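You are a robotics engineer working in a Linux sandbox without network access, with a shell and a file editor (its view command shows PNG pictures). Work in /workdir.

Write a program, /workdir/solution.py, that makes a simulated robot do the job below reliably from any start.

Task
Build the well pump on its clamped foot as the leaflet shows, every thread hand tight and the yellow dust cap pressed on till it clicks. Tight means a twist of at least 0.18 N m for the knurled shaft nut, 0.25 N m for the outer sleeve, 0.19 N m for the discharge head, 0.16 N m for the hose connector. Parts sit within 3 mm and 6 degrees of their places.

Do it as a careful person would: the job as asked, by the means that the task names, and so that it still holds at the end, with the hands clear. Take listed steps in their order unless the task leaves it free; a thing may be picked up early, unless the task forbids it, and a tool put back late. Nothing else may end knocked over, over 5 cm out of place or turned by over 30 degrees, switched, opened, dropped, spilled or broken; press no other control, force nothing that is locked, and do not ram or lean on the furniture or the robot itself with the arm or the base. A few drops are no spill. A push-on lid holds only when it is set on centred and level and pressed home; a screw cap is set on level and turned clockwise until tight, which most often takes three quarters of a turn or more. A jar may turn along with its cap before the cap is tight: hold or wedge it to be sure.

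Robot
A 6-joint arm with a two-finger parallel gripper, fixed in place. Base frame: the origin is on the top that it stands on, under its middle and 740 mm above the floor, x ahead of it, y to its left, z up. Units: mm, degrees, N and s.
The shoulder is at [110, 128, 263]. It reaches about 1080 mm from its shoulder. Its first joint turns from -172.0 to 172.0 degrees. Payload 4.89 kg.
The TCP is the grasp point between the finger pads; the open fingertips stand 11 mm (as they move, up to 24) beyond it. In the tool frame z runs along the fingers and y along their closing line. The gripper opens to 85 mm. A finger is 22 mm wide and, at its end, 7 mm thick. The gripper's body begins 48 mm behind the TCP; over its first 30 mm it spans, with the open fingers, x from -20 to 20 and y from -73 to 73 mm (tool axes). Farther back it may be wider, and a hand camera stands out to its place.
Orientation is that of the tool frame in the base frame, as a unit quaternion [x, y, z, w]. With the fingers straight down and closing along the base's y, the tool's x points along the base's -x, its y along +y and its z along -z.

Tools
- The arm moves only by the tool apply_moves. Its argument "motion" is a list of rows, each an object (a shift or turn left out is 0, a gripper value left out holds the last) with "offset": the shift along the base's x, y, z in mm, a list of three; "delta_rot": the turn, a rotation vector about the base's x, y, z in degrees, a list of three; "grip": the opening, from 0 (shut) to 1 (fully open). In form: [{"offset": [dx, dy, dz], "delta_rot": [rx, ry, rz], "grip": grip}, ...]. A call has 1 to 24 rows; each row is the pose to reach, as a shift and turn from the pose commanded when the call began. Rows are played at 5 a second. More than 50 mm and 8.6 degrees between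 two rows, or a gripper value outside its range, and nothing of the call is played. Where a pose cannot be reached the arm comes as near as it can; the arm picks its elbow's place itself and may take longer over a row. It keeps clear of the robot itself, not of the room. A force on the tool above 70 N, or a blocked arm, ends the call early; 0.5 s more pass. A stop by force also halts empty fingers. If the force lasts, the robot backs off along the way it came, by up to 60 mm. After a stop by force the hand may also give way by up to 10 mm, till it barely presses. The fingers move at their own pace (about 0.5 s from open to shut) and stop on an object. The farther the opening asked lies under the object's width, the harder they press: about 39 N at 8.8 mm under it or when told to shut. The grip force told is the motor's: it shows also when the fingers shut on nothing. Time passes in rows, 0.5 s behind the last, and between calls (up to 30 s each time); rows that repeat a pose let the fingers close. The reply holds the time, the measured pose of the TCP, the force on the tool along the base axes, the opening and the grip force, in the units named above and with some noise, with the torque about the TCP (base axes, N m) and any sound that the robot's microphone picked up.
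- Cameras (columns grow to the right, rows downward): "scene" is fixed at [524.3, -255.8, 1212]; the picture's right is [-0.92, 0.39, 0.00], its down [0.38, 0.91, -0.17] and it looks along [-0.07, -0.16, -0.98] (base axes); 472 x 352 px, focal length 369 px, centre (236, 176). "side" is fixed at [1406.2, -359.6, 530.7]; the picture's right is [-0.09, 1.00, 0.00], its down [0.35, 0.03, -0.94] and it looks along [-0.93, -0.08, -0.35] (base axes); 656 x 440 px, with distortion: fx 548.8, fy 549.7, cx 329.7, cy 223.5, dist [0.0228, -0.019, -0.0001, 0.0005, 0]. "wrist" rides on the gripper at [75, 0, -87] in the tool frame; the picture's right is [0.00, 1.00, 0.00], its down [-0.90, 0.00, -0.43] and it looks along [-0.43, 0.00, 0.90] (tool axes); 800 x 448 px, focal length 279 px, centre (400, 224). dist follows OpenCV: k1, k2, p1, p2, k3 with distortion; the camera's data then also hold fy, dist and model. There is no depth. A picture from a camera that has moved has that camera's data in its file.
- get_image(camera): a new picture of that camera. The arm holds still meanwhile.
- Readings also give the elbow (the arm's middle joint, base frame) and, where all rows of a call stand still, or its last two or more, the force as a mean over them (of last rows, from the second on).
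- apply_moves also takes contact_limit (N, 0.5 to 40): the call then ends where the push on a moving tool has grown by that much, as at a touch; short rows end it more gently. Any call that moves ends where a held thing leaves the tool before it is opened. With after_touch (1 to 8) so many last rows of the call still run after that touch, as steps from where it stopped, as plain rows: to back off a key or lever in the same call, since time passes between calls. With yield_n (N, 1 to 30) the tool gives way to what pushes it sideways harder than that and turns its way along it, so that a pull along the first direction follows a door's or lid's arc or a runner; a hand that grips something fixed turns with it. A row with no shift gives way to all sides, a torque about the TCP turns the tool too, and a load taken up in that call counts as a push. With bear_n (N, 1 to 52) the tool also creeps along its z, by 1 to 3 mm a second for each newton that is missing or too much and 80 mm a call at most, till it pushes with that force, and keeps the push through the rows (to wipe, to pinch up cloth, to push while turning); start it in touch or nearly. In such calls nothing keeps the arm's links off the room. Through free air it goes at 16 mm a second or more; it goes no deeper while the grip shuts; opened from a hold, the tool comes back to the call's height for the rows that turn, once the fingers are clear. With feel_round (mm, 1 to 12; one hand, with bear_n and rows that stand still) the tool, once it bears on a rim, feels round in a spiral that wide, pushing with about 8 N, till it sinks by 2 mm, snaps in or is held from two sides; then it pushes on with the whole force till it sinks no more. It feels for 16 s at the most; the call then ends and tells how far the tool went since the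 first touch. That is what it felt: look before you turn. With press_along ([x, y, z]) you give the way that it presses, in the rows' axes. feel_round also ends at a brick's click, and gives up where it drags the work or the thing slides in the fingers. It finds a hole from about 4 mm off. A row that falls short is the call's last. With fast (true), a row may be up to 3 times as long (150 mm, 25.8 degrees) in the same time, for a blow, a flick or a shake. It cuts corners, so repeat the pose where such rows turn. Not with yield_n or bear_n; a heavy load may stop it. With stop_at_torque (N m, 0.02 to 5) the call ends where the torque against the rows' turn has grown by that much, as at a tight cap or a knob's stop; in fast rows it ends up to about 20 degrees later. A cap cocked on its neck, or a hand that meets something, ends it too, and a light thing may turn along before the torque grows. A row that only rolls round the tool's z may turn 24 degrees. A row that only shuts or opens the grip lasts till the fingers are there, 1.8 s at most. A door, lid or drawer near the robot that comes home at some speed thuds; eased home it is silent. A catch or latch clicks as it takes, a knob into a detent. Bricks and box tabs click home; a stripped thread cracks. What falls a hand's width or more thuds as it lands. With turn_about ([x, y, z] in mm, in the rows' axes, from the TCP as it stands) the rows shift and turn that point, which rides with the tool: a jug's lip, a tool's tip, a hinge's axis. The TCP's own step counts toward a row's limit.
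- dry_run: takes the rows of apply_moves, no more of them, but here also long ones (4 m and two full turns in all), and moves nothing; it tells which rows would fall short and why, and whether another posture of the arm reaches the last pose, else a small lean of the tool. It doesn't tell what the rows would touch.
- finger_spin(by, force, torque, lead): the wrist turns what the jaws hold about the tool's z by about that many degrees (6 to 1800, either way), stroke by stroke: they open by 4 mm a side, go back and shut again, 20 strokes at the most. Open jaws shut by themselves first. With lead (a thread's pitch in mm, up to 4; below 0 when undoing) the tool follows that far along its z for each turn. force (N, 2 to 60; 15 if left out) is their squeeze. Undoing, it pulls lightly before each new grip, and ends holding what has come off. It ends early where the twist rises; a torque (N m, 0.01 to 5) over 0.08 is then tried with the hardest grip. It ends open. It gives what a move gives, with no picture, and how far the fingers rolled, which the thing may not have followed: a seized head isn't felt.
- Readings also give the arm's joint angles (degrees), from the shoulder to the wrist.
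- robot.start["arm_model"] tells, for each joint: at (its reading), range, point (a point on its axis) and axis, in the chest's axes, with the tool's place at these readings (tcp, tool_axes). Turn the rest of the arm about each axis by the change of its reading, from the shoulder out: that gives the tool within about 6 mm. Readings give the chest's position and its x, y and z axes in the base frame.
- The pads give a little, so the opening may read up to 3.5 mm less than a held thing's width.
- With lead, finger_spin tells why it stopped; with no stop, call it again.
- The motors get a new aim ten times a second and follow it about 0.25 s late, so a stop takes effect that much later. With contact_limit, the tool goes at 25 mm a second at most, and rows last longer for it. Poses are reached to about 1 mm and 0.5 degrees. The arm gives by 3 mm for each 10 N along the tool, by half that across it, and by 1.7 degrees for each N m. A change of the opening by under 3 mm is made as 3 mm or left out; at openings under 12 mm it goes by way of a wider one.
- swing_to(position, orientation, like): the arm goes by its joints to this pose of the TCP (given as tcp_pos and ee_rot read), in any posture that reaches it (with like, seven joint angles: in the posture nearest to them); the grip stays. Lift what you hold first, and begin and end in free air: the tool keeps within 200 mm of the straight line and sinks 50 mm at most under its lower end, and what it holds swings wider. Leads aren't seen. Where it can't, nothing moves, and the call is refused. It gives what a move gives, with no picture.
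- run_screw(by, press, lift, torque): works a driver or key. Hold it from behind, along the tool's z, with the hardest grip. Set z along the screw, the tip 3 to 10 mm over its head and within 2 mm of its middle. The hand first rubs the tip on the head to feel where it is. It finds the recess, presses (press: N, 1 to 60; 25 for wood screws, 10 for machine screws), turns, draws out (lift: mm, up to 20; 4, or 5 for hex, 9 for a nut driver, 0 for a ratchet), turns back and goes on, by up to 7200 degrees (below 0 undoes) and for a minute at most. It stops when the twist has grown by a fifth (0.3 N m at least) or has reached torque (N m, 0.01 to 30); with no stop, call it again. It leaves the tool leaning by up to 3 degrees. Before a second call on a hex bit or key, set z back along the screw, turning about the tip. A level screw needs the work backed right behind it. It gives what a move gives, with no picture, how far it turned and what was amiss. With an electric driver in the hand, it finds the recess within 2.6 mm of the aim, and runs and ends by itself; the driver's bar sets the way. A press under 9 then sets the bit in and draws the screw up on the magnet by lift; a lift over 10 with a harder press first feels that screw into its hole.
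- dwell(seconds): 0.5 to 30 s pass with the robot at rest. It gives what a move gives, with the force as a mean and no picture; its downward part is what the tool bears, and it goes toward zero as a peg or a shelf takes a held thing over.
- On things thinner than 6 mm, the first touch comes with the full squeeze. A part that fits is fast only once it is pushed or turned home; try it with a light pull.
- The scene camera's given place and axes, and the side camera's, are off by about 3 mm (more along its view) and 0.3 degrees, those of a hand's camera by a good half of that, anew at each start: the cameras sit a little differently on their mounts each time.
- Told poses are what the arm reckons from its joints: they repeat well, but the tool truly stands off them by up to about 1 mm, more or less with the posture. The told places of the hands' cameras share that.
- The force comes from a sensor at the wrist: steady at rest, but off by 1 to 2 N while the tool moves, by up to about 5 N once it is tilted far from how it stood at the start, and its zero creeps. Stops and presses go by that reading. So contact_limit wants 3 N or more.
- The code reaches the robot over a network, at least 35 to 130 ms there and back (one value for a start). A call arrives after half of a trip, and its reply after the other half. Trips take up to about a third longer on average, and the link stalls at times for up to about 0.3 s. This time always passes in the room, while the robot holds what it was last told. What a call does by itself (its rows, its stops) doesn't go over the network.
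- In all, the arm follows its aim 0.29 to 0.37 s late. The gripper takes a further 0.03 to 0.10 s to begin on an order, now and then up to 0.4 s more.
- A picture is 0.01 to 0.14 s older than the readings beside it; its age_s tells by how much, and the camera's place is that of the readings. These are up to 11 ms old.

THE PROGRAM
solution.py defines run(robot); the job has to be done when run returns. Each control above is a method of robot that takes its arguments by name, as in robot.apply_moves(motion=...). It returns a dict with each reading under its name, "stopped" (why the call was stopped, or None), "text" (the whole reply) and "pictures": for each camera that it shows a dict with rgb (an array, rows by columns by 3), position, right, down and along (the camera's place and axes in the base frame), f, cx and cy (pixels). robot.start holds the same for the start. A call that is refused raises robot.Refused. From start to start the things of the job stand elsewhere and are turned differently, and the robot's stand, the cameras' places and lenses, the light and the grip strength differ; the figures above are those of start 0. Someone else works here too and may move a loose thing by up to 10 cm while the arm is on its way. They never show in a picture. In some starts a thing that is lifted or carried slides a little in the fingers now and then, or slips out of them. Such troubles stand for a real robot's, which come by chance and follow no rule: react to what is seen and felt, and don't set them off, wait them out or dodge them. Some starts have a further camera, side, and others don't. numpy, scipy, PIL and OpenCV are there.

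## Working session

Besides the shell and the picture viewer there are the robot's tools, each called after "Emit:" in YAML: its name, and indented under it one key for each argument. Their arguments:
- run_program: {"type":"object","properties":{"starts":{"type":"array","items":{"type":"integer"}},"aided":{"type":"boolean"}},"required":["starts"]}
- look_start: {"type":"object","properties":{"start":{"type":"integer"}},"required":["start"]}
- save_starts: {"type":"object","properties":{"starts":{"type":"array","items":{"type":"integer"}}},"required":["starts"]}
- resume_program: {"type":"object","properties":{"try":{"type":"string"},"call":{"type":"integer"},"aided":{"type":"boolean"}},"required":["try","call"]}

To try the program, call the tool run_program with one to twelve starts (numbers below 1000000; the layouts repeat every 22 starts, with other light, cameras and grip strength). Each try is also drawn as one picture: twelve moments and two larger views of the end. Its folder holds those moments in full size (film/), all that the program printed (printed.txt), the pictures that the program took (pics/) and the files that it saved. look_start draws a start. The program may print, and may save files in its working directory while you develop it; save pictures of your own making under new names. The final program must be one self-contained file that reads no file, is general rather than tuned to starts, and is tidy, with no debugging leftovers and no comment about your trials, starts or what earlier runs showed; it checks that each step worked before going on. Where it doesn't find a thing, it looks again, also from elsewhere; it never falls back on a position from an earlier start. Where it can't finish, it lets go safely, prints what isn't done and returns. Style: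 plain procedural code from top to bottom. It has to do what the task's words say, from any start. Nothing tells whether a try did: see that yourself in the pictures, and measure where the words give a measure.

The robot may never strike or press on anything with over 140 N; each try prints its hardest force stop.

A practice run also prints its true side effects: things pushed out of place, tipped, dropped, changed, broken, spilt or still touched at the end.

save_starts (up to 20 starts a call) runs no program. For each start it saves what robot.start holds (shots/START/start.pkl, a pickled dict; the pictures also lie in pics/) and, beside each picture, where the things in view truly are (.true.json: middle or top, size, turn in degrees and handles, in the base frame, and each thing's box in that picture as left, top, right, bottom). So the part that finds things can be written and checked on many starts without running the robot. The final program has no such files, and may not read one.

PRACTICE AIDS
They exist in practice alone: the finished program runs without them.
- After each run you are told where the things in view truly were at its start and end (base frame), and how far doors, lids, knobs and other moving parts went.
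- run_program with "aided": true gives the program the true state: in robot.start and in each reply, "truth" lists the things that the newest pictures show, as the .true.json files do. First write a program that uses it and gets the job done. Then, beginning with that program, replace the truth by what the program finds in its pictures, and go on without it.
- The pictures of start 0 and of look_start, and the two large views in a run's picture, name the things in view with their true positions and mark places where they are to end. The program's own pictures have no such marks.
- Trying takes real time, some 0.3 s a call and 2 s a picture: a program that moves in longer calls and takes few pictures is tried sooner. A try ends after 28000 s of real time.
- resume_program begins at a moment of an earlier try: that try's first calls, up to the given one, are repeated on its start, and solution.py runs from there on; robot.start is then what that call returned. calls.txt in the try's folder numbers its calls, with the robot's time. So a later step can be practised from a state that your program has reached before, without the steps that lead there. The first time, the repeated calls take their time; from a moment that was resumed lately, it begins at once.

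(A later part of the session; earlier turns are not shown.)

```bash
cd /workdir && ls && wc -l src/*.py && cat src/00_head.py src/05_kinds.py src/10_geom.py
```

```text
ex
mk
pics
pr
runs
shots
sm
solution.py
src
start0
tb.py
tmp
   20 src/00_head.py
   76 src/05_kinds.py
  113 src/10_geom.py
  101 src/20_room.py
  136 src/30_move.py
  127 src/40_see.py
   48 src/42_bench.py
  146 src/43_find.py
  180 src/44_survey.py
  167 src/46_fallen.py
   96 src/50_grasp.py
  210 src/55_handle.py
  339 src/60_fit.py
 1759 total
"""Build the four-stage well pump on its clamped foot, in the order of the leaflet.

Lengths are in mm, angles in degrees, forces in N and twists in N m; all places are in the base frame.
A pose is a pair (position, rotation matrix). A part's pose has its origin at the middle of the part's
lower end and its z along the part's axis.
"""
from types import SimpleNamespace

import cv2
import numpy as np
from scipy import ndimage
from scipy.optimize import least_squares, minimize
from scipy.spatial.transform import Rotation

UP = np.array([0.0, 0.0, 1.0])



class Unfinished(Exception):
    """The job can't be carried on."""

# ---------------------------------------------------------------- the parts

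def grid(*axes):
    return np.stack(np.meshgrid(*axes, indexing="ij"), axis=-1).reshape(-1, len(axes)).astype(float)


def circles(height, *radii):
    angles = np.arange(12) * np.pi / 6
    return np.vstack([np.column_stack([r * np.cos(angles + r), r * np.sin(angles + r), np.full(12, height)]) for r in radii])


def oblong(height, half_length, half_width):
    return np.vstack([grid(np.linspace(-half_length, half_length, 6)[1:-1], (-half_width, half_width), (height,)),
                      grid((-half_length, half_length), np.linspace(-half_width, half_width, 5)[1:-1], (height,))])


def kind(name, outline, grip, side_grip, marks, rim, **more):
    """What is known of a kind of part.

    outline: (radius, low, high) of each stretch along its axis
    grip: the width gripped as it stands, and how low the fingertips go
    side_grip: the width gripped as it lies, where along its axis, and how far past the axis the fingertips go
    marks: (colour, points) that show on the part and round it as it waits on the mat, its own colour first
    rim: (height, radius, how the colour changes outward) of a sharp circle seen from above
    lies: it waits on its side; upright_marks then show once it has been stood up
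    trust: how much its marks and its upright_marks count against those of another kind
    ends: "alike" or "shaped", or else (inner radius, outer radius, how strong a pattern, whether the upper end has it)
    steepest: the most that the hand's lean and the part's tilt may add up to when it is stood up
    """
    usual = dict(colour=marks[0][0], lies=False, upright_marks=marks, trust=(1.0, 1.0), ends="shaped", steepest=115)
    return SimpleNamespace(name=name, outline=outline, grip=grip, side_grip=side_grip, marks=marks, rim=rim,
                           height=outline[-1][2], **{**usual, **more})


RING = kind("strainer ring", [(29, 0, 22)], (58, 6), (58, 11, 9),
            [("not mat", circles(22, 28)), ("mat", circles(0, 6, 14)), ("mat", circles(22, 35, 38))],
            (22, 28.4, -1), colour="steel", ends="alike")
IMPELLER = kind("stage impeller", [(20, 0, 10.5)], (40, 1.5), (40, 5, 10),
                [("white", circles(10, 10, 17.5)), ("mat", circles(10, 23.5, 28))],
                (10, 19.9, -1), ends=(7.5, 13, 0.07, False))
BOWL = kind("diffuser bowl", [(25.5, 0, 20)], (51, 3), (51, 10, 9),
            [("dark", circles(20, 10, 17, 24)), ("mat", circles(18, 28.5, 34))],
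            (20, 6.2, 1), ends=(10, 20, 0.065, True))
SPIDER = kind("bearing spider", [(25.5, 0, 12)], (51, 1.5), (51, 6, 10),
              [("gleam", circles(12, 10.5, 23.5)), ("dim", circles(12, 3, 17)), ("mat", circles(12, 30, 34))],
              (12, 25.1, -1), ends="alike")
BUSH = kind("shaft bush", [(9, 0, 9.5), (12, 9.5, 18)], (24, 11), (24, 14, 8),
            [("white", circles(18, 9)), ("dim", circles(18, 1.5)), ("mat", circles(16, 17, 21))],
            (18, 5.7, 1), steepest=55)
NUT = kind("knurled shaft nut", [(13, 0, 10)], (26, 1.5), (26, 5, 10),
           [("brass", circles(10, 8, 11)), ("dim", circles(10, 1)), ("mat", circles(10, 17, 21))],
           (10, 4.4, 1), ends="alike")
SLEEVE = kind("outer sleeve", [(30, 0, 124)], (58, 96), (58, 72, 14),
              [("steel", oblong(55, 45, 8)), ("not mat", oblong(45, 60, 22)), ("mat", oblong(45, 69, 34))],
              (124, 28.65, -1), lies=True, trust=(1.0, 1.15), ends="alike", steepest=60,
              upright_marks=[("not mat", circles(124, 12, 24)), ("steel", circles(124, 28.3)), ("dim", circles(124, 6)),
                             ("mat", circles(124, 35, 39))])
HEAD = kind("discharge head", [(27, 0, 9), (29, 9, 15), (23.5, 15, 35)], (42, 18), (58, 12, 9),
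            [("gleam", circles(35, 17)), ("brass", circles(15, 18, 22, 26)), ("mat", circles(15, 35, 40))],
            (35, 13.4, 1), steepest=70)
POPPET = kind("valve poppet", [(12, 0, 6), (6, 6, 33)], (12, 22), (12, 22, 8),
              [("red", circles(33, 2)), ("red", circles(5, 8)), ("mat", circles(5, 16, 20))],
              (4, 11.5, (-1.5, 1.5, 0)), steepest=65)
CONNECTOR = kind("hose connector", [(12.5, 0, 8), (17.5, 8, 20), (10, 20, 43)], (21, 22), (21, 33, 8),
                 [("steel", grid((-11, -7.5, -4), (-7, 0, 7), (32,))), ("steel", grid((2, 7, 12, 18), (-4, 0, 4), (24,))),
                  ("not mat", grid((-19, -16), (-6, 0, 6), (26,))), ("mat", grid((4, 9, 14, 19), (-14, 14), (18,))),
                  ("mat", oblong(20, 27, 24))],
                 (43, 7.6, 1), lies=True, trust=(0.85, 0.9), steepest=55,
                 upright_marks=[("steel", circles(20, 13.5)), ("steel", circles(43, 8.5)), ("dim", circles(43, 2)),
                                ("mat", circles(20, 22, 26))])
CAP = kind("dust cap", [(14, 0, 17)], (27, 4), (27, 8, 8),
           [("yellow", circles(17, 1.5)), ("yellow", circles(17, 6, 11)), ("mat", circles(15, 18, 22))],
           (16.5, 13.3, (-1.5, -0.5, 1)), ends=(0, 11.5, 0.025, False), steepest=70)
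KINDS = (RING, IMPELLER, BOWL, SPIDER, BUSH, NUT, SLEEVE, HEAD, POPPET, CONNECTOR, CAP)
FOOT_MARKS = [("brass", circles(55, 14, 19)), ("steel", oblong(10, 55, 40)), ("mat", oblong(10, 66, 51))]

# ---------------------------------------------------------------- poses

def unit(v):
    return np.asarray(v, float) / np.linalg.norm(v)


def heading(angle):
    return np.array([np.cos(np.radians(angle)), np.sin(np.radians(angle)), 0.0])


def bearing(v):
    return np.degrees(np.arctan2(v[1], v[0]))


def wrap(angle, period=360.0):
    return (angle + period / 2) % period - period / 2


def turn(vector):
    return Rotation.from_rotvec(vector, degrees=True).as_matrix()


def turn_between(start, end):
    return Rotation.from_matrix(end @ start.T).as_rotvec(degrees=True)


def hand_rotation(yaw, lean=0.0):
    """Fingers down, the camera looking toward yaw. A negative lean brings the camera over the fingertips."""
    return turn(UP * yaw) @ turn([0, 180 - lean, 0])


def frame_along(axis):
    """A rotation whose z is this axis."""
    side = np.cross(UP, axis)
    side = unit(side) if np.linalg.norm(side) > 1e-6 else np.array([0.0, 1.0, 0.0])
    return np.column_stack([np.cross(side, axis), side, axis])


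def compose(a, b):
    return a[0] + a[1] @ b[0], a[1] @ b[1]


def inverse(a):
    return -a[1].T @ a[0], a[1].T


def shifted(pose, shift):
    return pose[0] + np.asarray(shift, float), pose[1]


def line_between(start, end, step, step_angle):
    """Poses on the straight way from start (left out) to end."""
    shift, spin = end[0] - start[0], turn_between(start[1], end[1])
    count = int(max(1, np.ceil(np.linalg.norm(shift) / step), np.ceil(np.linalg.norm(spin) / step_angle)))
    return [(start[0] + shift * k / count, turn(spin * k / count) @ start[1]) for k in range(1, count + 1)]


# ---------------------------------------------------------------- the arm

SHOULDER = np.array([60.0, 0.0, 263.0])
UPPER_ARM, FOREARM, WRIST_LINK, WRIST_ASIDE, HAND_LENGTH = 425.0, 392.0, 100.0, 134.0, 242.0
JOINT_LOW = np.array([-165.0, -90.0, 12.0, -60.0, 35.0, -170.0])
JOINT_HIGH = np.array([165.0, 105.0, 158.0, 267.0, 145.0, 170.0])


def arm_joints(pose):
    """The six joint angles for a tool pose in the arm's usual posture, or None where it is out of reach."""
    place, axes = pose
    wrist = place - HAND_LENGTH * axes[:, 2] - SHOULDER
    radius = np.hypot(wrist[0], wrist[1])
    if radius < WRIST_ASIDE + 30:
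        return None
    pan = bearing(wrist) - np.degrees(np.arcsin(WRIST_ASIDE / radius))
    ahead, left = heading(pan), heading(pan + 90)
    link = unit(np.cross(axes[:, 2], left))
    reach = wrist - WRIST_LINK * link
    out, rise = reach @ ahead, reach[2]
    cos_elbow = (out ** 2 + rise ** 2 - UPPER_ARM ** 2 - FOREARM ** 2) / (2 * UPPER_ARM * FOREARM)
    if abs(cos_elbow) > 1:
        return None
    elbow = np.arccos(cos_elbow)
    lift = np.arctan2(out, rise) - np.arctan2(FOREARM * np.sin(elbow), UPPER_ARM + FOREARM * cos_elbow)
    pitch = np.degrees(lift + elbow + np.arctan2(link[2], link @ ahead))
    joints = np.array([pan, np.degrees(lift), np.degrees(elbow), pitch, np.degrees(np.arccos(axes[:, 2] @ left)),
                       np.degrees(np.arctan2(link @ axes[:, 1], -link @ axes[:, 0]))])
    return joints if np.all((joints > JOINT_LOW) & (joints < JOINT_HIGH)) else None


def arm_chain(joints):
    """The tool's pose at these joint angles, and the arm's links as (end, end, radius)."""
    pan, lift, elbow, pitch, yaw, roll = joints
    ahead, left = heading(pan), heading(pan + 90)

    def leaning(angle):
        return np.sin(np.radians(angle)) * ahead + np.cos(np.radians(angle)) * UP

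    knee = SHOULDER + UPPER_ARM * leaning(lift)
    end = knee + FOREARM * leaning(lift + elbow)
    link = leaning(lift + elbow - pitch + 90)
    wrist = end + WRIST_ASIDE * left + WRIST_LINK * link
    z = np.cos(np.radians(yaw)) * left + np.sin(np.radians(yaw)) * np.cross(left, link)
    x = turn(z * roll) @ -link
    links = [(SHOULDER + 138 * left, knee + 138 * left, 62), (knee + 138 * left, knee + 20 * left, 58), (knee, end, 44),
             (end, end + WRIST_ASIDE * left, 48), (wrist - (WRIST_LINK + 15) * link, wrist, 46),
             (wrist - 15 * z, wrist + 90 * z, 44)]
    return (wrist + HAND_LENGTH * z, np.column_stack([x, np.cross(z, x), z])), links


def fingertip(gap):
    """How far the fingertips stand beyond the TCP at this opening."""
    return min(23.7, np.sqrt(57.5 ** 2 - (gap / 2 - 5.5) ** 2) - 33.1)
```

```bash
cd /workdir && cat src/20_room.py src/30_move.py
```

```text
# ---------------------------------------------------------------- what the arm must keep clear of

def cylinder(pose, radius, low, high):
    return compose(pose, (UP * (low + high) / 2, np.eye(3))), np.array([radius, (high - low) / 2])


def box(pose, low, high):
    low, high = np.array(low, float), np.array(high, float)
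    return compose(pose, ((low + high) / 2, np.eye(3))), (high - low) / 2


def standing_at(x, y, yaw=0.0):
    return np.array([x, y, 0.0]), turn(UP * yaw)


ROBOT_STAND = [box(standing_at(0, 0), (-122, -224, 74), (162, 224, 116)), cylinder(standing_at(60, 0), 112, 0, 80),
               cylinder(standing_at(60, 0), 78, 0, 345), cylinder(standing_at(-79, -174), 27, 100, 1500)]


def distance_to(points, solid):
    (centre, axes), half = solid
    local = np.abs((points - centre) @ axes)
    if len(half) == 2:
        local = np.column_stack([np.hypot(local[:, 0], local[:, 1]), local[:, 2]])
    beyond = local - half
    return np.linalg.norm(np.maximum(beyond, 0), axis=1) + np.minimum(beyond.max(axis=1), 0)


def clearance(balls, solids):
    """The least gap between any ball (x, y, z, radius) and any solid."""
    return min([np.min(distance_to(balls[:, :3], solid) - balls[:, 3]) for solid in solids], default=1000.0)


def moved_balls(balls, pose):
    return np.column_stack([pose[0] + balls[:, :3] @ pose[1].T, balls[:, 3]])


def ball_row(start, end, radius):
    count = int(np.linalg.norm(np.subtract(end, start)) / (0.8 * radius)) + 2
    return np.column_stack([np.linspace(start, end, count), np.full(count, radius)])


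def hand_balls(gap):
    """The gripper and its camera at this opening, as balls in the tool frame."""
    tip, side = fingertip(gap), gap / 2
    rows = [ball_row((0, 0, -104), (0, 0, -135), 38), ball_row((-34, 0, -97), (-34, 0, -120), 25),
            ball_row((40, 0, -118), (70, 0, -108), 11), ball_row((80, 0, -98), (82, 0, -104), 20)]
    for y in (-1, 1):
        rows.append(ball_row((0, 0, -75), (0, y * 32, -82), 20))
        for x in (-1, 1):
            rows += [ball_row((x * 8, y * (side + 3.5), tip - 3), (x * 8, y * (side + 3.5), tip - 36), 3.6),
                     ball_row((x * 7, y * (side + 7), tip - 27), (x * 7, y * (side + 24), tip - 50), 7),
                     ball_row((x * 7, y * (side + 24), tip - 50), (x * 7, y * (54 + gap / 9), -64 - gap / 4), 9),
                     ball_row((x * 13, y * (side + 7), tip - 44), (x * 13, y * 13, -77), 7)]
    return np.vstack(rows)


def part_solids(part):
    return [cylinder(part.pose, *section) for section in part.kind.outline]


def part_balls(kind):
    """A part's outline as points in its own frame."""
    rim = np.array([heading(angle) for angle in range(0, 360, 30)])
    points = [rim * radius + UP * z for radius, low, high in kind.outline
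              for z in np.linspace(low, high, 2 + int((high - low) / 15))]
    return np.column_stack([np.vstack(points), np.zeros(12 * len(points))])


def sections_of(step):
    """What a step adds to the pump's outline."""
    return [(radius, low + step.seat, high + step.seat) for radius, low, high in step.kind.outline]


def fixed_solids(cell):
    solids = ROBOT_STAND + cell.scenery
    if cell.foot is not None:
        solids = solids + [box(cell.foot, (-62, -47, 0), (62, 47, 10)), box(cell.foot, (-54, -14, 0), (54, 14, 23))]
        solids += [cylinder(cell.foot, *section) for section in cell.pump]
    return solids


def all_solids(cell, without=None):
    return fixed_solids(cell) + [solid for part in cell.parts if part is not without and part is not cell.held
                                 for solid in part_solids(part)]


def room_at(pose, balls, solids):
    """How much room the hand (these balls) and the arm have at a tool pose; far below zero where it is out of reach."""
    joints = arm_joints(pose)
    if joints is None:
        return -1000.0
    hand = moved_balls(balls, pose)
    links = [ball_row(*link) for link in arm_chain(joints)[1]]
    arm, long_links, wrist = np.vstack(links), np.vstack(links[:3]), np.vstack(links[4:] + [hand])
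    gaps = np.linalg.norm(wrist[:, None, :3] - long_links[None, :, :3], axis=2) - wrist[:, 3:] - long_links[:, 3]
    bulky = np.vstack([hand[hand[:, 3] > 8], arm])
    return min(clearance(hand, solids), clearance(np.vstack(links[3:]), solids) - 5,
               clearance(long_links, solids[3:]) - 5, np.min(bulky[:, 2] - bulky[:, 3]), gaps.min() + 6)


# ---------------------------------------------------------------- moving

ROUTE_HEIGHTS = ((0, 0), (110, 110), (150, 150), (110, 250), (200, 200), (150, 300), (250, 250), (300, 300), (350, 350),
                 (420, 420), (520, 520))


def note(cell, reply):
    cell.reply = reply
    cell.tool = np.array(reply["tcp_pos"], float), Rotation.from_quat(reply["ee_rot"]).as_matrix()
    cell.force = np.array(reply["contact_force"], float)
    cell.gap = float(reply["finger_gap"])
    cell.clicks += any(line.startswith("heard") and ("snap" in line or "click" in line) for line in reply["text"].split("\n"))


def play(cell, poses, gap=None, **options):
    """Run the tool through these poses. False if something stopped it."""
    for first in range(0, len(poses), 20):
        chunk = poses[first:first + 20]
        rows = [{"offset": (place - cell.aim[0]).tolist(), "delta_rot": turn_between(cell.aim[1], axes).tolist()}
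                for place, axes in chunk]
        if gap is not None:
            rows = [dict(row, grip=float(np.clip(gap / 85, 0, 1))) for row in rows]
        note(cell, cell.robot.apply_moves(motion=rows, **options))
        log_move(cell, options)  #DBG
        stopped = cell.reply["stopped"] or "out of reach" in cell.reply["text"]
        cell.aim = cell.tool if stopped or "bear_n" in options else chunk[-1]
        if stopped:
            return False
    return True


def trim_aim(cell):
    """In free air, draw the reckoned commanded pose toward the measured one; the joints' sticking averages out."""
    spin = turn_between(cell.aim[1], cell.tool[1])
    cell.aim = cell.aim[0] + 0.4 * (cell.tool[0] - cell.aim[0]), turn(0.4 * spin) @ cell.aim[1]


def glide(cell, goal, gap=None, step=40):
    """A straight move through free air."""
    arrived = play(cell, line_between(cell.aim, goal, step, 8) + [goal], gap)
    trim_aim(cell)
    return arrived


def feel_toward(cell, goal, limit):
    """A slow straight move that ends at a push of this many newtons. False if it touched something."""
    return play(cell, line_between(cell.aim, goal, 10, 4), contact_limit=limit)


def set_gap(cell, gap):
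    play(cell, [cell.aim] * 2, gap)


def carried_balls(gap, held):
    balls = hand_balls(gap)
    return balls if held is None else np.vstack([balls, moved_balls(part_balls(held.kind), held.in_hand)])


def raised(pose, height):
    """The pose lifted to this height, and drawn toward the robot as far as the reach asks."""
    inward = unit((SHOULDER - pose[0]) * [1, 1, 0])
    for pull in range(0, 300, 20):
        higher = shifted(pose, UP * max(0, height - pose[0][2]) + inward * pull)
        if arm_joints(higher) is not None:
            return higher
    return pose


def swing_between(start, end):
    """Poses on the way from start to end on which every joint turns evenly."""
    first, last = arm_joints(start), arm_joints(end)
    if first is None or last is None:
        return line_between(start, end, 40, 7)
    for count in range(1 + int(np.abs(last - first).max() / 7), 200):
        poses = [start] + [arm_chain(first + (last - first) * k / count)[0] for k in range(1, count)] + [end]
        if all(len(line_between(a, b, 45, 8)) == 1 for a, b in zip(poses, poses[1:])):
            return poses[1:]


def find_route(start, goal, balls, solids):
    """The lowest way from start to goal that keeps well clear of everything, as poses; None if there is none."""
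    best, best_room = None, 2.0
    for heights in ROUTE_HEIGHTS:
        leave, arrive = raised(start, heights[0]), raised(goal, heights[1])
        across = swing_between(leave, arrive)
        ends = [line_between(start, leave, 40, 8), line_between(arrive, goal, 40, 8)]
        room = route_room([leave] + across, balls, solids, 25)
        room = min(room, 5 * route_room([start] + ends[0], balls, solids, 5),
                   5 * route_room([arrive] + ends[1], balls, solids, 5))
        if room > best_room + 1:
            best, best_room = (ends[0] if leave[0][2] > start[0][2] else []) + across + ends[1], room
        if room >= 25:
            break
    return best


def route_room(poses, balls, solids, enough):
    """The least room along a way, counted up to enough."""
    room = enough
    for start, end in zip(poses, poses[1:]):
        for pose in line_between(start, end, 20, 5):
            room = min(room, room_at(pose, balls, solids), np.min(moved_balls(balls, pose)[:, 2]) + 5)
            if room < 0:
                return room
    return room


def ease_out(cell, balls, solids):
    """From a cramped pose, make the short move that gains the most room."""
    level = turn_between(cell.aim[1], hand_rotation(bearing(cell.aim[1][:, 1]) - 90))
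    goals = [(cell.aim[0] + shift, turn(level * share) @ cell.aim[1])
             for shift in grid((0, -25, 25), (0, -25, 25), (25, 0)) for share in (0, 0.3)]

    def merit(goal):
        rooms = [min(room_at(pose, balls, solids), 15) for pose in line_between(cell.aim, goal, 8, 4)]
        return min(rooms) + rooms[-1]

    log('easing out', cell.aim[0], room_at(cell.aim, balls, solids))  #DBG
    feel_toward(cell, max(goals, key=merit), 10)


def travel(cell, goal, gap=None):
    """Go to a pose on a planned way. False if the arm didn't get there or lost its load."""
    balls, solids = carried_balls(max(cell.gap, gap or 0), cell.held), all_solids(cell, cell.held)
    route = find_route(cell.aim, goal, balls, solids)
    if route is None and room_at(cell.aim, balls, solids) < 3:
        ease_out(cell, balls, solids)
        route = find_route(cell.aim, goal, balls, solids)
    if route is None:
        log('no route', cell.aim[0], goal[0])  #DBG
        return False
    arrived = play(cell, route, gap)
    trim_aim(cell)
    return arrived and np.linalg.norm(cell.tool[0] - goal[0]) < 8
```

```bash
cd /workdir && cat src/50_grasp.py src/55_handle.py
```

```text
# ---------------------------------------------------------------- choosing a grasp

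ALL_YAWS = range(0, 360, 10)


def grasp_pose(part, yaw, lean, slide=0, short=0):
    """The tool's pose for gripping a part, and the part's width there.

    The grasp may slide from its usual place and, on a part that doesn't stand, stop short of the usual depth.
    """
    axes = hand_rotation(yaw, lean)
    if stands(part):
        width, low = part.kind.grip
        side = 1 if lean <= 0 else -1
        corner = part.pose[0] + UP * low + heading(yaw) * (slide + side * 11 * np.cos(np.radians(2 * lean)))
        return (corner - axes @ [-11 * side, 0, fingertip(width)], axes), width
    width, along, depth = part.kind.side_grip
    centre = part.pose[0] + part.pose[1][:, 2] * (along + slide)
    if askew(part, axes):
        spread = (moved_balls(part_balls(part.kind), part.pose)[:, :3] - middle_of(part)) @ axes[:, 1]
        width = min(85, np.ptp(spread))
        centre = middle_of(part) + heading(yaw) * slide + axes[:, 1] * (spread.max() + spread.min()) / 2
    tips = centre + axes[:, 2] * depth
    tips[2] = max(tips[2], max(0, lowest_of(part)) + 1.5 + 11 * abs(axes[2, 0]))
    return (tips - axes[:, 2] * (fingertip(width) + short), axes), width


def askew(part, axes):
    """Whether the fingers, turned like this, shut on a part other than across its axis."""
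    return abs(part.pose[1][:, 2] @ axes[:, 1]) > 0.4


def fouls_itself(part, pose):
    """Whether the long sleeve would meet the gripper's body before the fingers are round it."""
    balls = hand_balls(72)
    return part.kind is SLEEVE and clearance(moved_balls(balls[balls[:, 3] > 5], pose), part_solids(part)) < 4


def grasp_options(cell, part, leans, yaws, slides=(0,), spare=14, least=3):
    """The grasps of a part that have the least room asked and haven't just failed, best first."""
    solids, options = all_solids(cell, part), []
    for lean, yaw, slide, short in grid(leans, yaws, slides, (0,) if part.settled else (0, 4, 8)):
        pose, width = grasp_pose(part, yaw, lean, slide, short)
        balls = hand_balls(min(85, width + spare))
        if width > 77 or room_at(pose, balls, solids) < least or fouls_itself(part, pose):
            continue
        if any(len(line_between(pose, missed, 8, 4)) == 1 for missed in cell.missed[-3:]):
            continue
        for back in (UP, -pose[1][:, 2]):
            above = shifted(pose, back * 45 / back[2] ** 0.5)
            rooms = [room_at(step, balls, solids) for step in [above] + line_between(above, pose, 12, 8)]
            if min(rooms) >= least and rooms[0] >= 3:
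                score = min(*rooms, 20) - abs(arm_joints(pose)[5]) / 40 - abs(lean - leans[0]) / 3 - abs(slide) / 5 - 3 * short
                narrowest = min(part.kind.side_grip[0], part.kind.height) if askew(part, pose[1]) else width
                options.append(SimpleNamespace(pose=pose, above=above, width=width, narrowest=narrowest, yaw=yaw, lean=lean,
                                               gap=min(85, width + spare), score=score))
                break
    return sorted(options, key=lambda option: -option.score)


def moving_grasps(cell, part, rooms):
    """Grasps that serve only to move a part elsewhere.

    Where the plain ones are few, those are added that are off its middle, barely open and from any side, with each of
    these rooms in turn; a room below zero uses up the margins that the solids have.
    """
    top = bearing(part.pose[1][:, 2])
    if stands(part):
        grasps = grasp_options(cell, part, (-10, 0, -20, 15, -30, 30, -45, 45), ALL_YAWS)
    else:
        yaws = range(0, 360, 20) if is_flat(part) else (top, top + 180)
        slides = (0, -20, -42, 20) if part.kind is SLEEVE else (0,)
        grasps = grasp_options(cell, part, sorted(range(-45, 46, 5), key=abs), yaws, slides)
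    for least in rooms:
        if len(grasps) < 4:
            grasps += grasp_options(cell, part, (0, -10, 10, -20, 20, -30, 30, -45, 45), ALL_YAWS, (0, -7, 7), 8, least)
    return grasps


def way_out(cell):
    """Poses that lift the part just gripped: straight up, or first a little aside where something overhangs it."""
    solids, balls = all_solids(cell), carried_balls(cell.gap, cell.held)

    def way(aside):
        low, high = shifted(cell.aim, UP * 7), shifted(cell.aim, aside + UP * 50)
        return ([low] + line_between(low, shifted(low, aside), 10, 8) if aside.any() else []) + line_between(
            shifted(low, aside), high, 15, 8)

    def merit(aside):
        rooms = [min(room_at(pose, balls, solids), 8) for pose in way(aside)]
        return min(rooms[-3:]) + 0.5 * min(rooms) - np.linalg.norm(aside) / 20

    asides = [np.zeros(3)] + [heading(angle) * length for length in (15, 30, 45) for angle in range(0, 360, 30)]
    return way(asides[0] if merit(asides[0]) > 8 else max(asides, key=merit))


# ---------------------------------------------------------------- picking up and putting down

def held_pose(cell):
    return compose(cell.tool, cell.held.in_hand)


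def tool_for(part, pose):
    return compose(pose, inverse(part.in_hand))


def holding(cell):
    return cell.held is not None and abs(cell.gap - cell.held.width) < 4


def pick_up(cell, part, grasps):
    """Grip a part with the best of these grasps that the arm gets to, and lift it a little. False if that failed."""
    for grasp in grasps[:6]:
        log('PICK', part.kind.name, part.pose[0], grasp.yaw, grasp.lean, grasp.score)  #DBG
        if travel(cell, grasp.above, grasp.gap):
            break
        cell.missed.append(grasp.pose)
    else:
        return False
    if feel_toward(cell, grasp.pose, 6):
        set_gap(cell, max(0, grasp.narrowest - 12))
        if grasp.narrowest - 3.5 < cell.gap < grasp.width + 3.5 and (not stands(part) or note_grip(cell, part, grasp)):
            part.in_hand = compose(inverse(cell.tool), part.pose)
            part.width, part.open_gap, part.lean = cell.gap, grasp.gap, grasp.lean
            cell.held = part
            play(cell, way_out(cell))
            return holding(cell)
        brief(cell, 'bad grip')  #DBG
        set_gap(cell, grasp.gap)
    cell.missed.append(grasp.pose)
    glide(cell, grasp.above, step=20)
    return False


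def note_grip(cell, part, grasp):
    """See how an upright part sits in the shut fingers. False if it doesn't show there."""
    view = snap(cell)
    seen, radius, share = fit_rim(view, part.pose, part.kind.rim)
    shift, closing = seen[0] - part.pose[0], cell.tool[1][:, 1]
    log('  grip', shift @ turn(UP * grasp.yaw), radius - part.kind.rim[1], share, cell.gap, cell.reply['finger_force'], 'y', (seen[0] - cell.tool[0]) @ closing)  #DBG
    true_in_hand(cell, part, view, 'grip')  #DBG
    if grasp.lean > -15:
        shift = closing * (shift @ closing)
    yaw = corner_bearing(view, seen[0] + UP * 10, 5.6)[0] if part.kind is IMPELLER else 0
    part.pose = standing_at(*(part.pose[0] + shift)[:2], yaw)
    return share > 0.2


def release(cell):
    part, cell.held = cell.held, None
    set_gap(cell, part.open_gap)


def room_for(cell, poses):
    """How well the hand can bring the held part to all these poses and open there; under 1 if it can't."""
    part = cell.held
    tools = [tool_for(part, pose) for pose in poses]
    room = min(room_at(tool, hand_balls(part.open_gap), all_solids(cell, part)) for tool in tools)
    return room if room < 1 else min(room, 15) + 12 - abs(arm_joints(tools[0])[5]) / 15


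def free_places(cell, part):
    """Bare places on the mat within easy reach, the roomiest first."""
    places, on_mat = cell.mat
    room = np.min([distance_to(places + UP * z, solid) for solid in all_solids(cell, part) for z in (10, 120)], axis=0)
    merit = np.minimum(room, 170) + 400 * on_mat - np.abs(np.linalg.norm((places - SHOULDER)[:, :2], axis=1) - 540) / 6
    merit -= np.linalg.norm(places - cell.foot[0], axis=1) / 8 + 3 * np.maximum(0, np.abs(bearing((places - SHOULDER).T)) - 70)
    return places[np.argsort(-merit)][:12]


def put_down(cell, poses_at):
    """Set the held part on a bare place, in the best of the poses that poses_at gives for that place."""
    part = cell.held
    for place in free_places(cell, part):
        merit, pose = max([(room_for(cell, (pose, shifted(pose, UP * 40))), pose) for pose in poses_at(place)],
                          key=lambda entry: entry[0], default=(0, None))
        if merit > 4 and travel(cell, tool_for(part, shifted(pose, UP * 30))):
            log('PUT', place, merit, 'tilt', np.degrees(np.arccos(np.clip(pose[1][2, 2], -1, 1))))  #DBG
            feel_toward(cell, tool_for(part, shifted(pose, -UP * 12)), 5)
            part.pose = pose
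            part.settled = part.settled and (stands(part) or part.kind is SLEEVE)
            release(cell)
            back = -cell.aim[1][:, 2] if cell.aim[1][2, 2] > -0.75 else UP
            glide(cell, shifted(cell.aim, back * 50), step=20)
            return True
        if not holding(cell):
            return False
    return False


def resting_poses(part, place, lean):
    """The poses in which a held part touches the mat at this place, with the hand at this lean."""
    poses = []
    for yaw in range(0, 360, 15):
        axes = hand_rotation(yaw, lean) @ part.in_hand[1]
        lowest = np.min(part_balls(part.kind)[:, :3] @ axes[2])
        poses.append((place - axes[:, 2] * [1, 1, 0] * part.kind.height / 2 - UP * lowest, axes))
    return poses


def tilt_to_lose(part):
    """How far to turn a part toward upright at one go: all the way, or till it lies if the hand can't lean that much."""
    tilt = tilt_of(part)
    return tilt if tilt <= part.kind.steepest + 66 else tilt - 105


def raising_grasps(cell, part, yaws):
    """Grasps of a lying or fallen part from its upper end, with which the hand can turn it toward upright."""
    tilt = tilt_to_lose(part)
    leans = [lean for lean in range(-70, 36, 5) if lean <= part.kind.steepest - tilt + 1]
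    return grasp_options(cell, part, sorted(leans, key=lambda lean: abs(lean + tilt / 2))[:7], yaws)


def handy_poses(cell, poses):
    """Those of the held part's poses from which it can be stood up best."""
    trials = [SimpleNamespace(kind=cell.held.kind, pose=pose, settled=True) for pose in poses]
    if stands(trials[0]):
        return poses
    merits = [max([grasp.score for grasp in raising_grasps(cell, trial, (bearing(trial.pose[1][:, 2]),))], default=-20)
              for trial in trials]
    return [pose for pose, merit in zip(poses, merits) if merit > max(max(merits) - 6, -20)]


def put_back(cell):
    """Set the held part down on the mat the way up that it was."""
    part = cell.held
    return (put_down(cell, lambda place: handy_poses(cell, resting_poses(part, place, part.lean)))
            or holding(cell) and put_down(cell, lambda place: resting_poses(part, place, part.lean)))


def put_upright(cell):
    """Set the held part down as nearly upright as the hand can; a flat part falls the rest of the way."""
    part = cell.held
    upright = wrap(np.degrees(np.arctan2(-part.in_hand[1][0, 2], -part.in_hand[1][2, 2])) - 90) + 90
    ideal = upright - tilt_of(part) + tilt_to_lose(part)
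    leans = [ideal] if part.kind is SLEEVE else sorted({min(ideal, lean) for lean in (60, 55, 50, 45)}, reverse=True)
    return any(holding(cell) and put_down(cell, lambda place: resting_poses(part, place, lean)) for lean in leans)


def move_aside(cell, part, rooms=(3, -1, -6)):
    """Take a part with any grasp that has room and set it down on a bare place."""
    return pick_up(cell, part, moving_grasps(cell, part, rooms)) and put_back(cell)


def stand_up(cell, part):
    """Turn a lying or fallen part toward upright, or first lay it where the hand can get at its upper end."""
    grasps = raising_grasps(cell, part, ALL_YAWS if is_flat(part) else (bearing(part.pose[1][:, 2]),))
    if grasps and (part.settled or part.kind is not SLEEVE):
        return pick_up(cell, part, grasps) and put_upright(cell)
    return move_aside(cell, part)


def will_be_boxed_in(cell, part):
    """Whether the pump, grown as it will have by a part's turn, leaves the hand no good room to grip it."""
    before = cell.steps[:[step.kind.name for step in cell.steps].index(part.kind.name)]
    grown = [section for step in before for section in sections_of(step)]
    if np.linalg.norm((middle_of(part) - cell.foot[0])[:2]) > 260 or not grown:
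        return False
    solids = fixed_solids(cell) + [cylinder(cell.foot, *section) for section in grown]
    top = bearing(part.pose[1][:, 2])
    for lean, yaw in grid((0, -15, 15, -30, 30), ALL_YAWS if is_flat(part) else (top, top + 180)):
        pose, width = grasp_pose(part, yaw, lean)
        if all(room_at(shifted(pose, UP * lift), hand_balls(width + 14), solids) > 6 for lift in (0, 45, 150)):
            return False
    return True


def make_room(cell):
    """Move those parts away from the pump that could no longer be got at later, the big ones first. False if that failed."""
    for part in sorted(cell.parts, key=lambda part: -bulk_of(part.kind)):
        if will_be_boxed_in(cell, part) and moving_grasps(cell, part, (3, -1)):
            log('EARLY', part.kind.name, middle_of(part))  #DBG
            found = inspect(cell, part, []) if part.settled else examine(cell, part)
            if not (found and move_aside(cell, part, (3, -1))):
                return False
    return True


def fetch(cell, step):
    """Pick up a part for this step, held as the step needs it. False if things aren't as they were last seen."""
    for _ in range(8):
        if not any(part.kind is step.kind for part in cell.parts) and not (cell.surveyed and search_for(cell, step.kind)):
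            return False
        parts = sorted([part for part in cell.parts if part.kind is step.kind],
                       key=lambda part: np.linalg.norm(part.pose[0] - cell.foot[0]))
        choices = ((part, grasp_options(cell, part, step.leans, ALL_YAWS)) for part in parts if stands(part))
        part, grasps = next((choice for choice in choices if choice[1]), (parts[0], []))
        if not part.settled and not examine(cell, part):
            forget(cell, part)
            continue
        if part.settled and not inspect(cell, part, [grasp.yaw for grasp in grasps[:1]]):
            return False
        if cell.doubt and not cell.surveyed:
            return False
        if not stands(part):
            if not stand_up(cell, part):
                return False
            continue
        yaws = [grasp.yaw for grasp in grasps[:1]]
        grasps = grasp_options(cell, part, step.leans, yaws) or grasp_options(cell, part, step.leans, ALL_YAWS)
        if grasps:
            return pick_up(cell, part, grasps)
        if not move_aside(cell, part):
            return False
    return False
```

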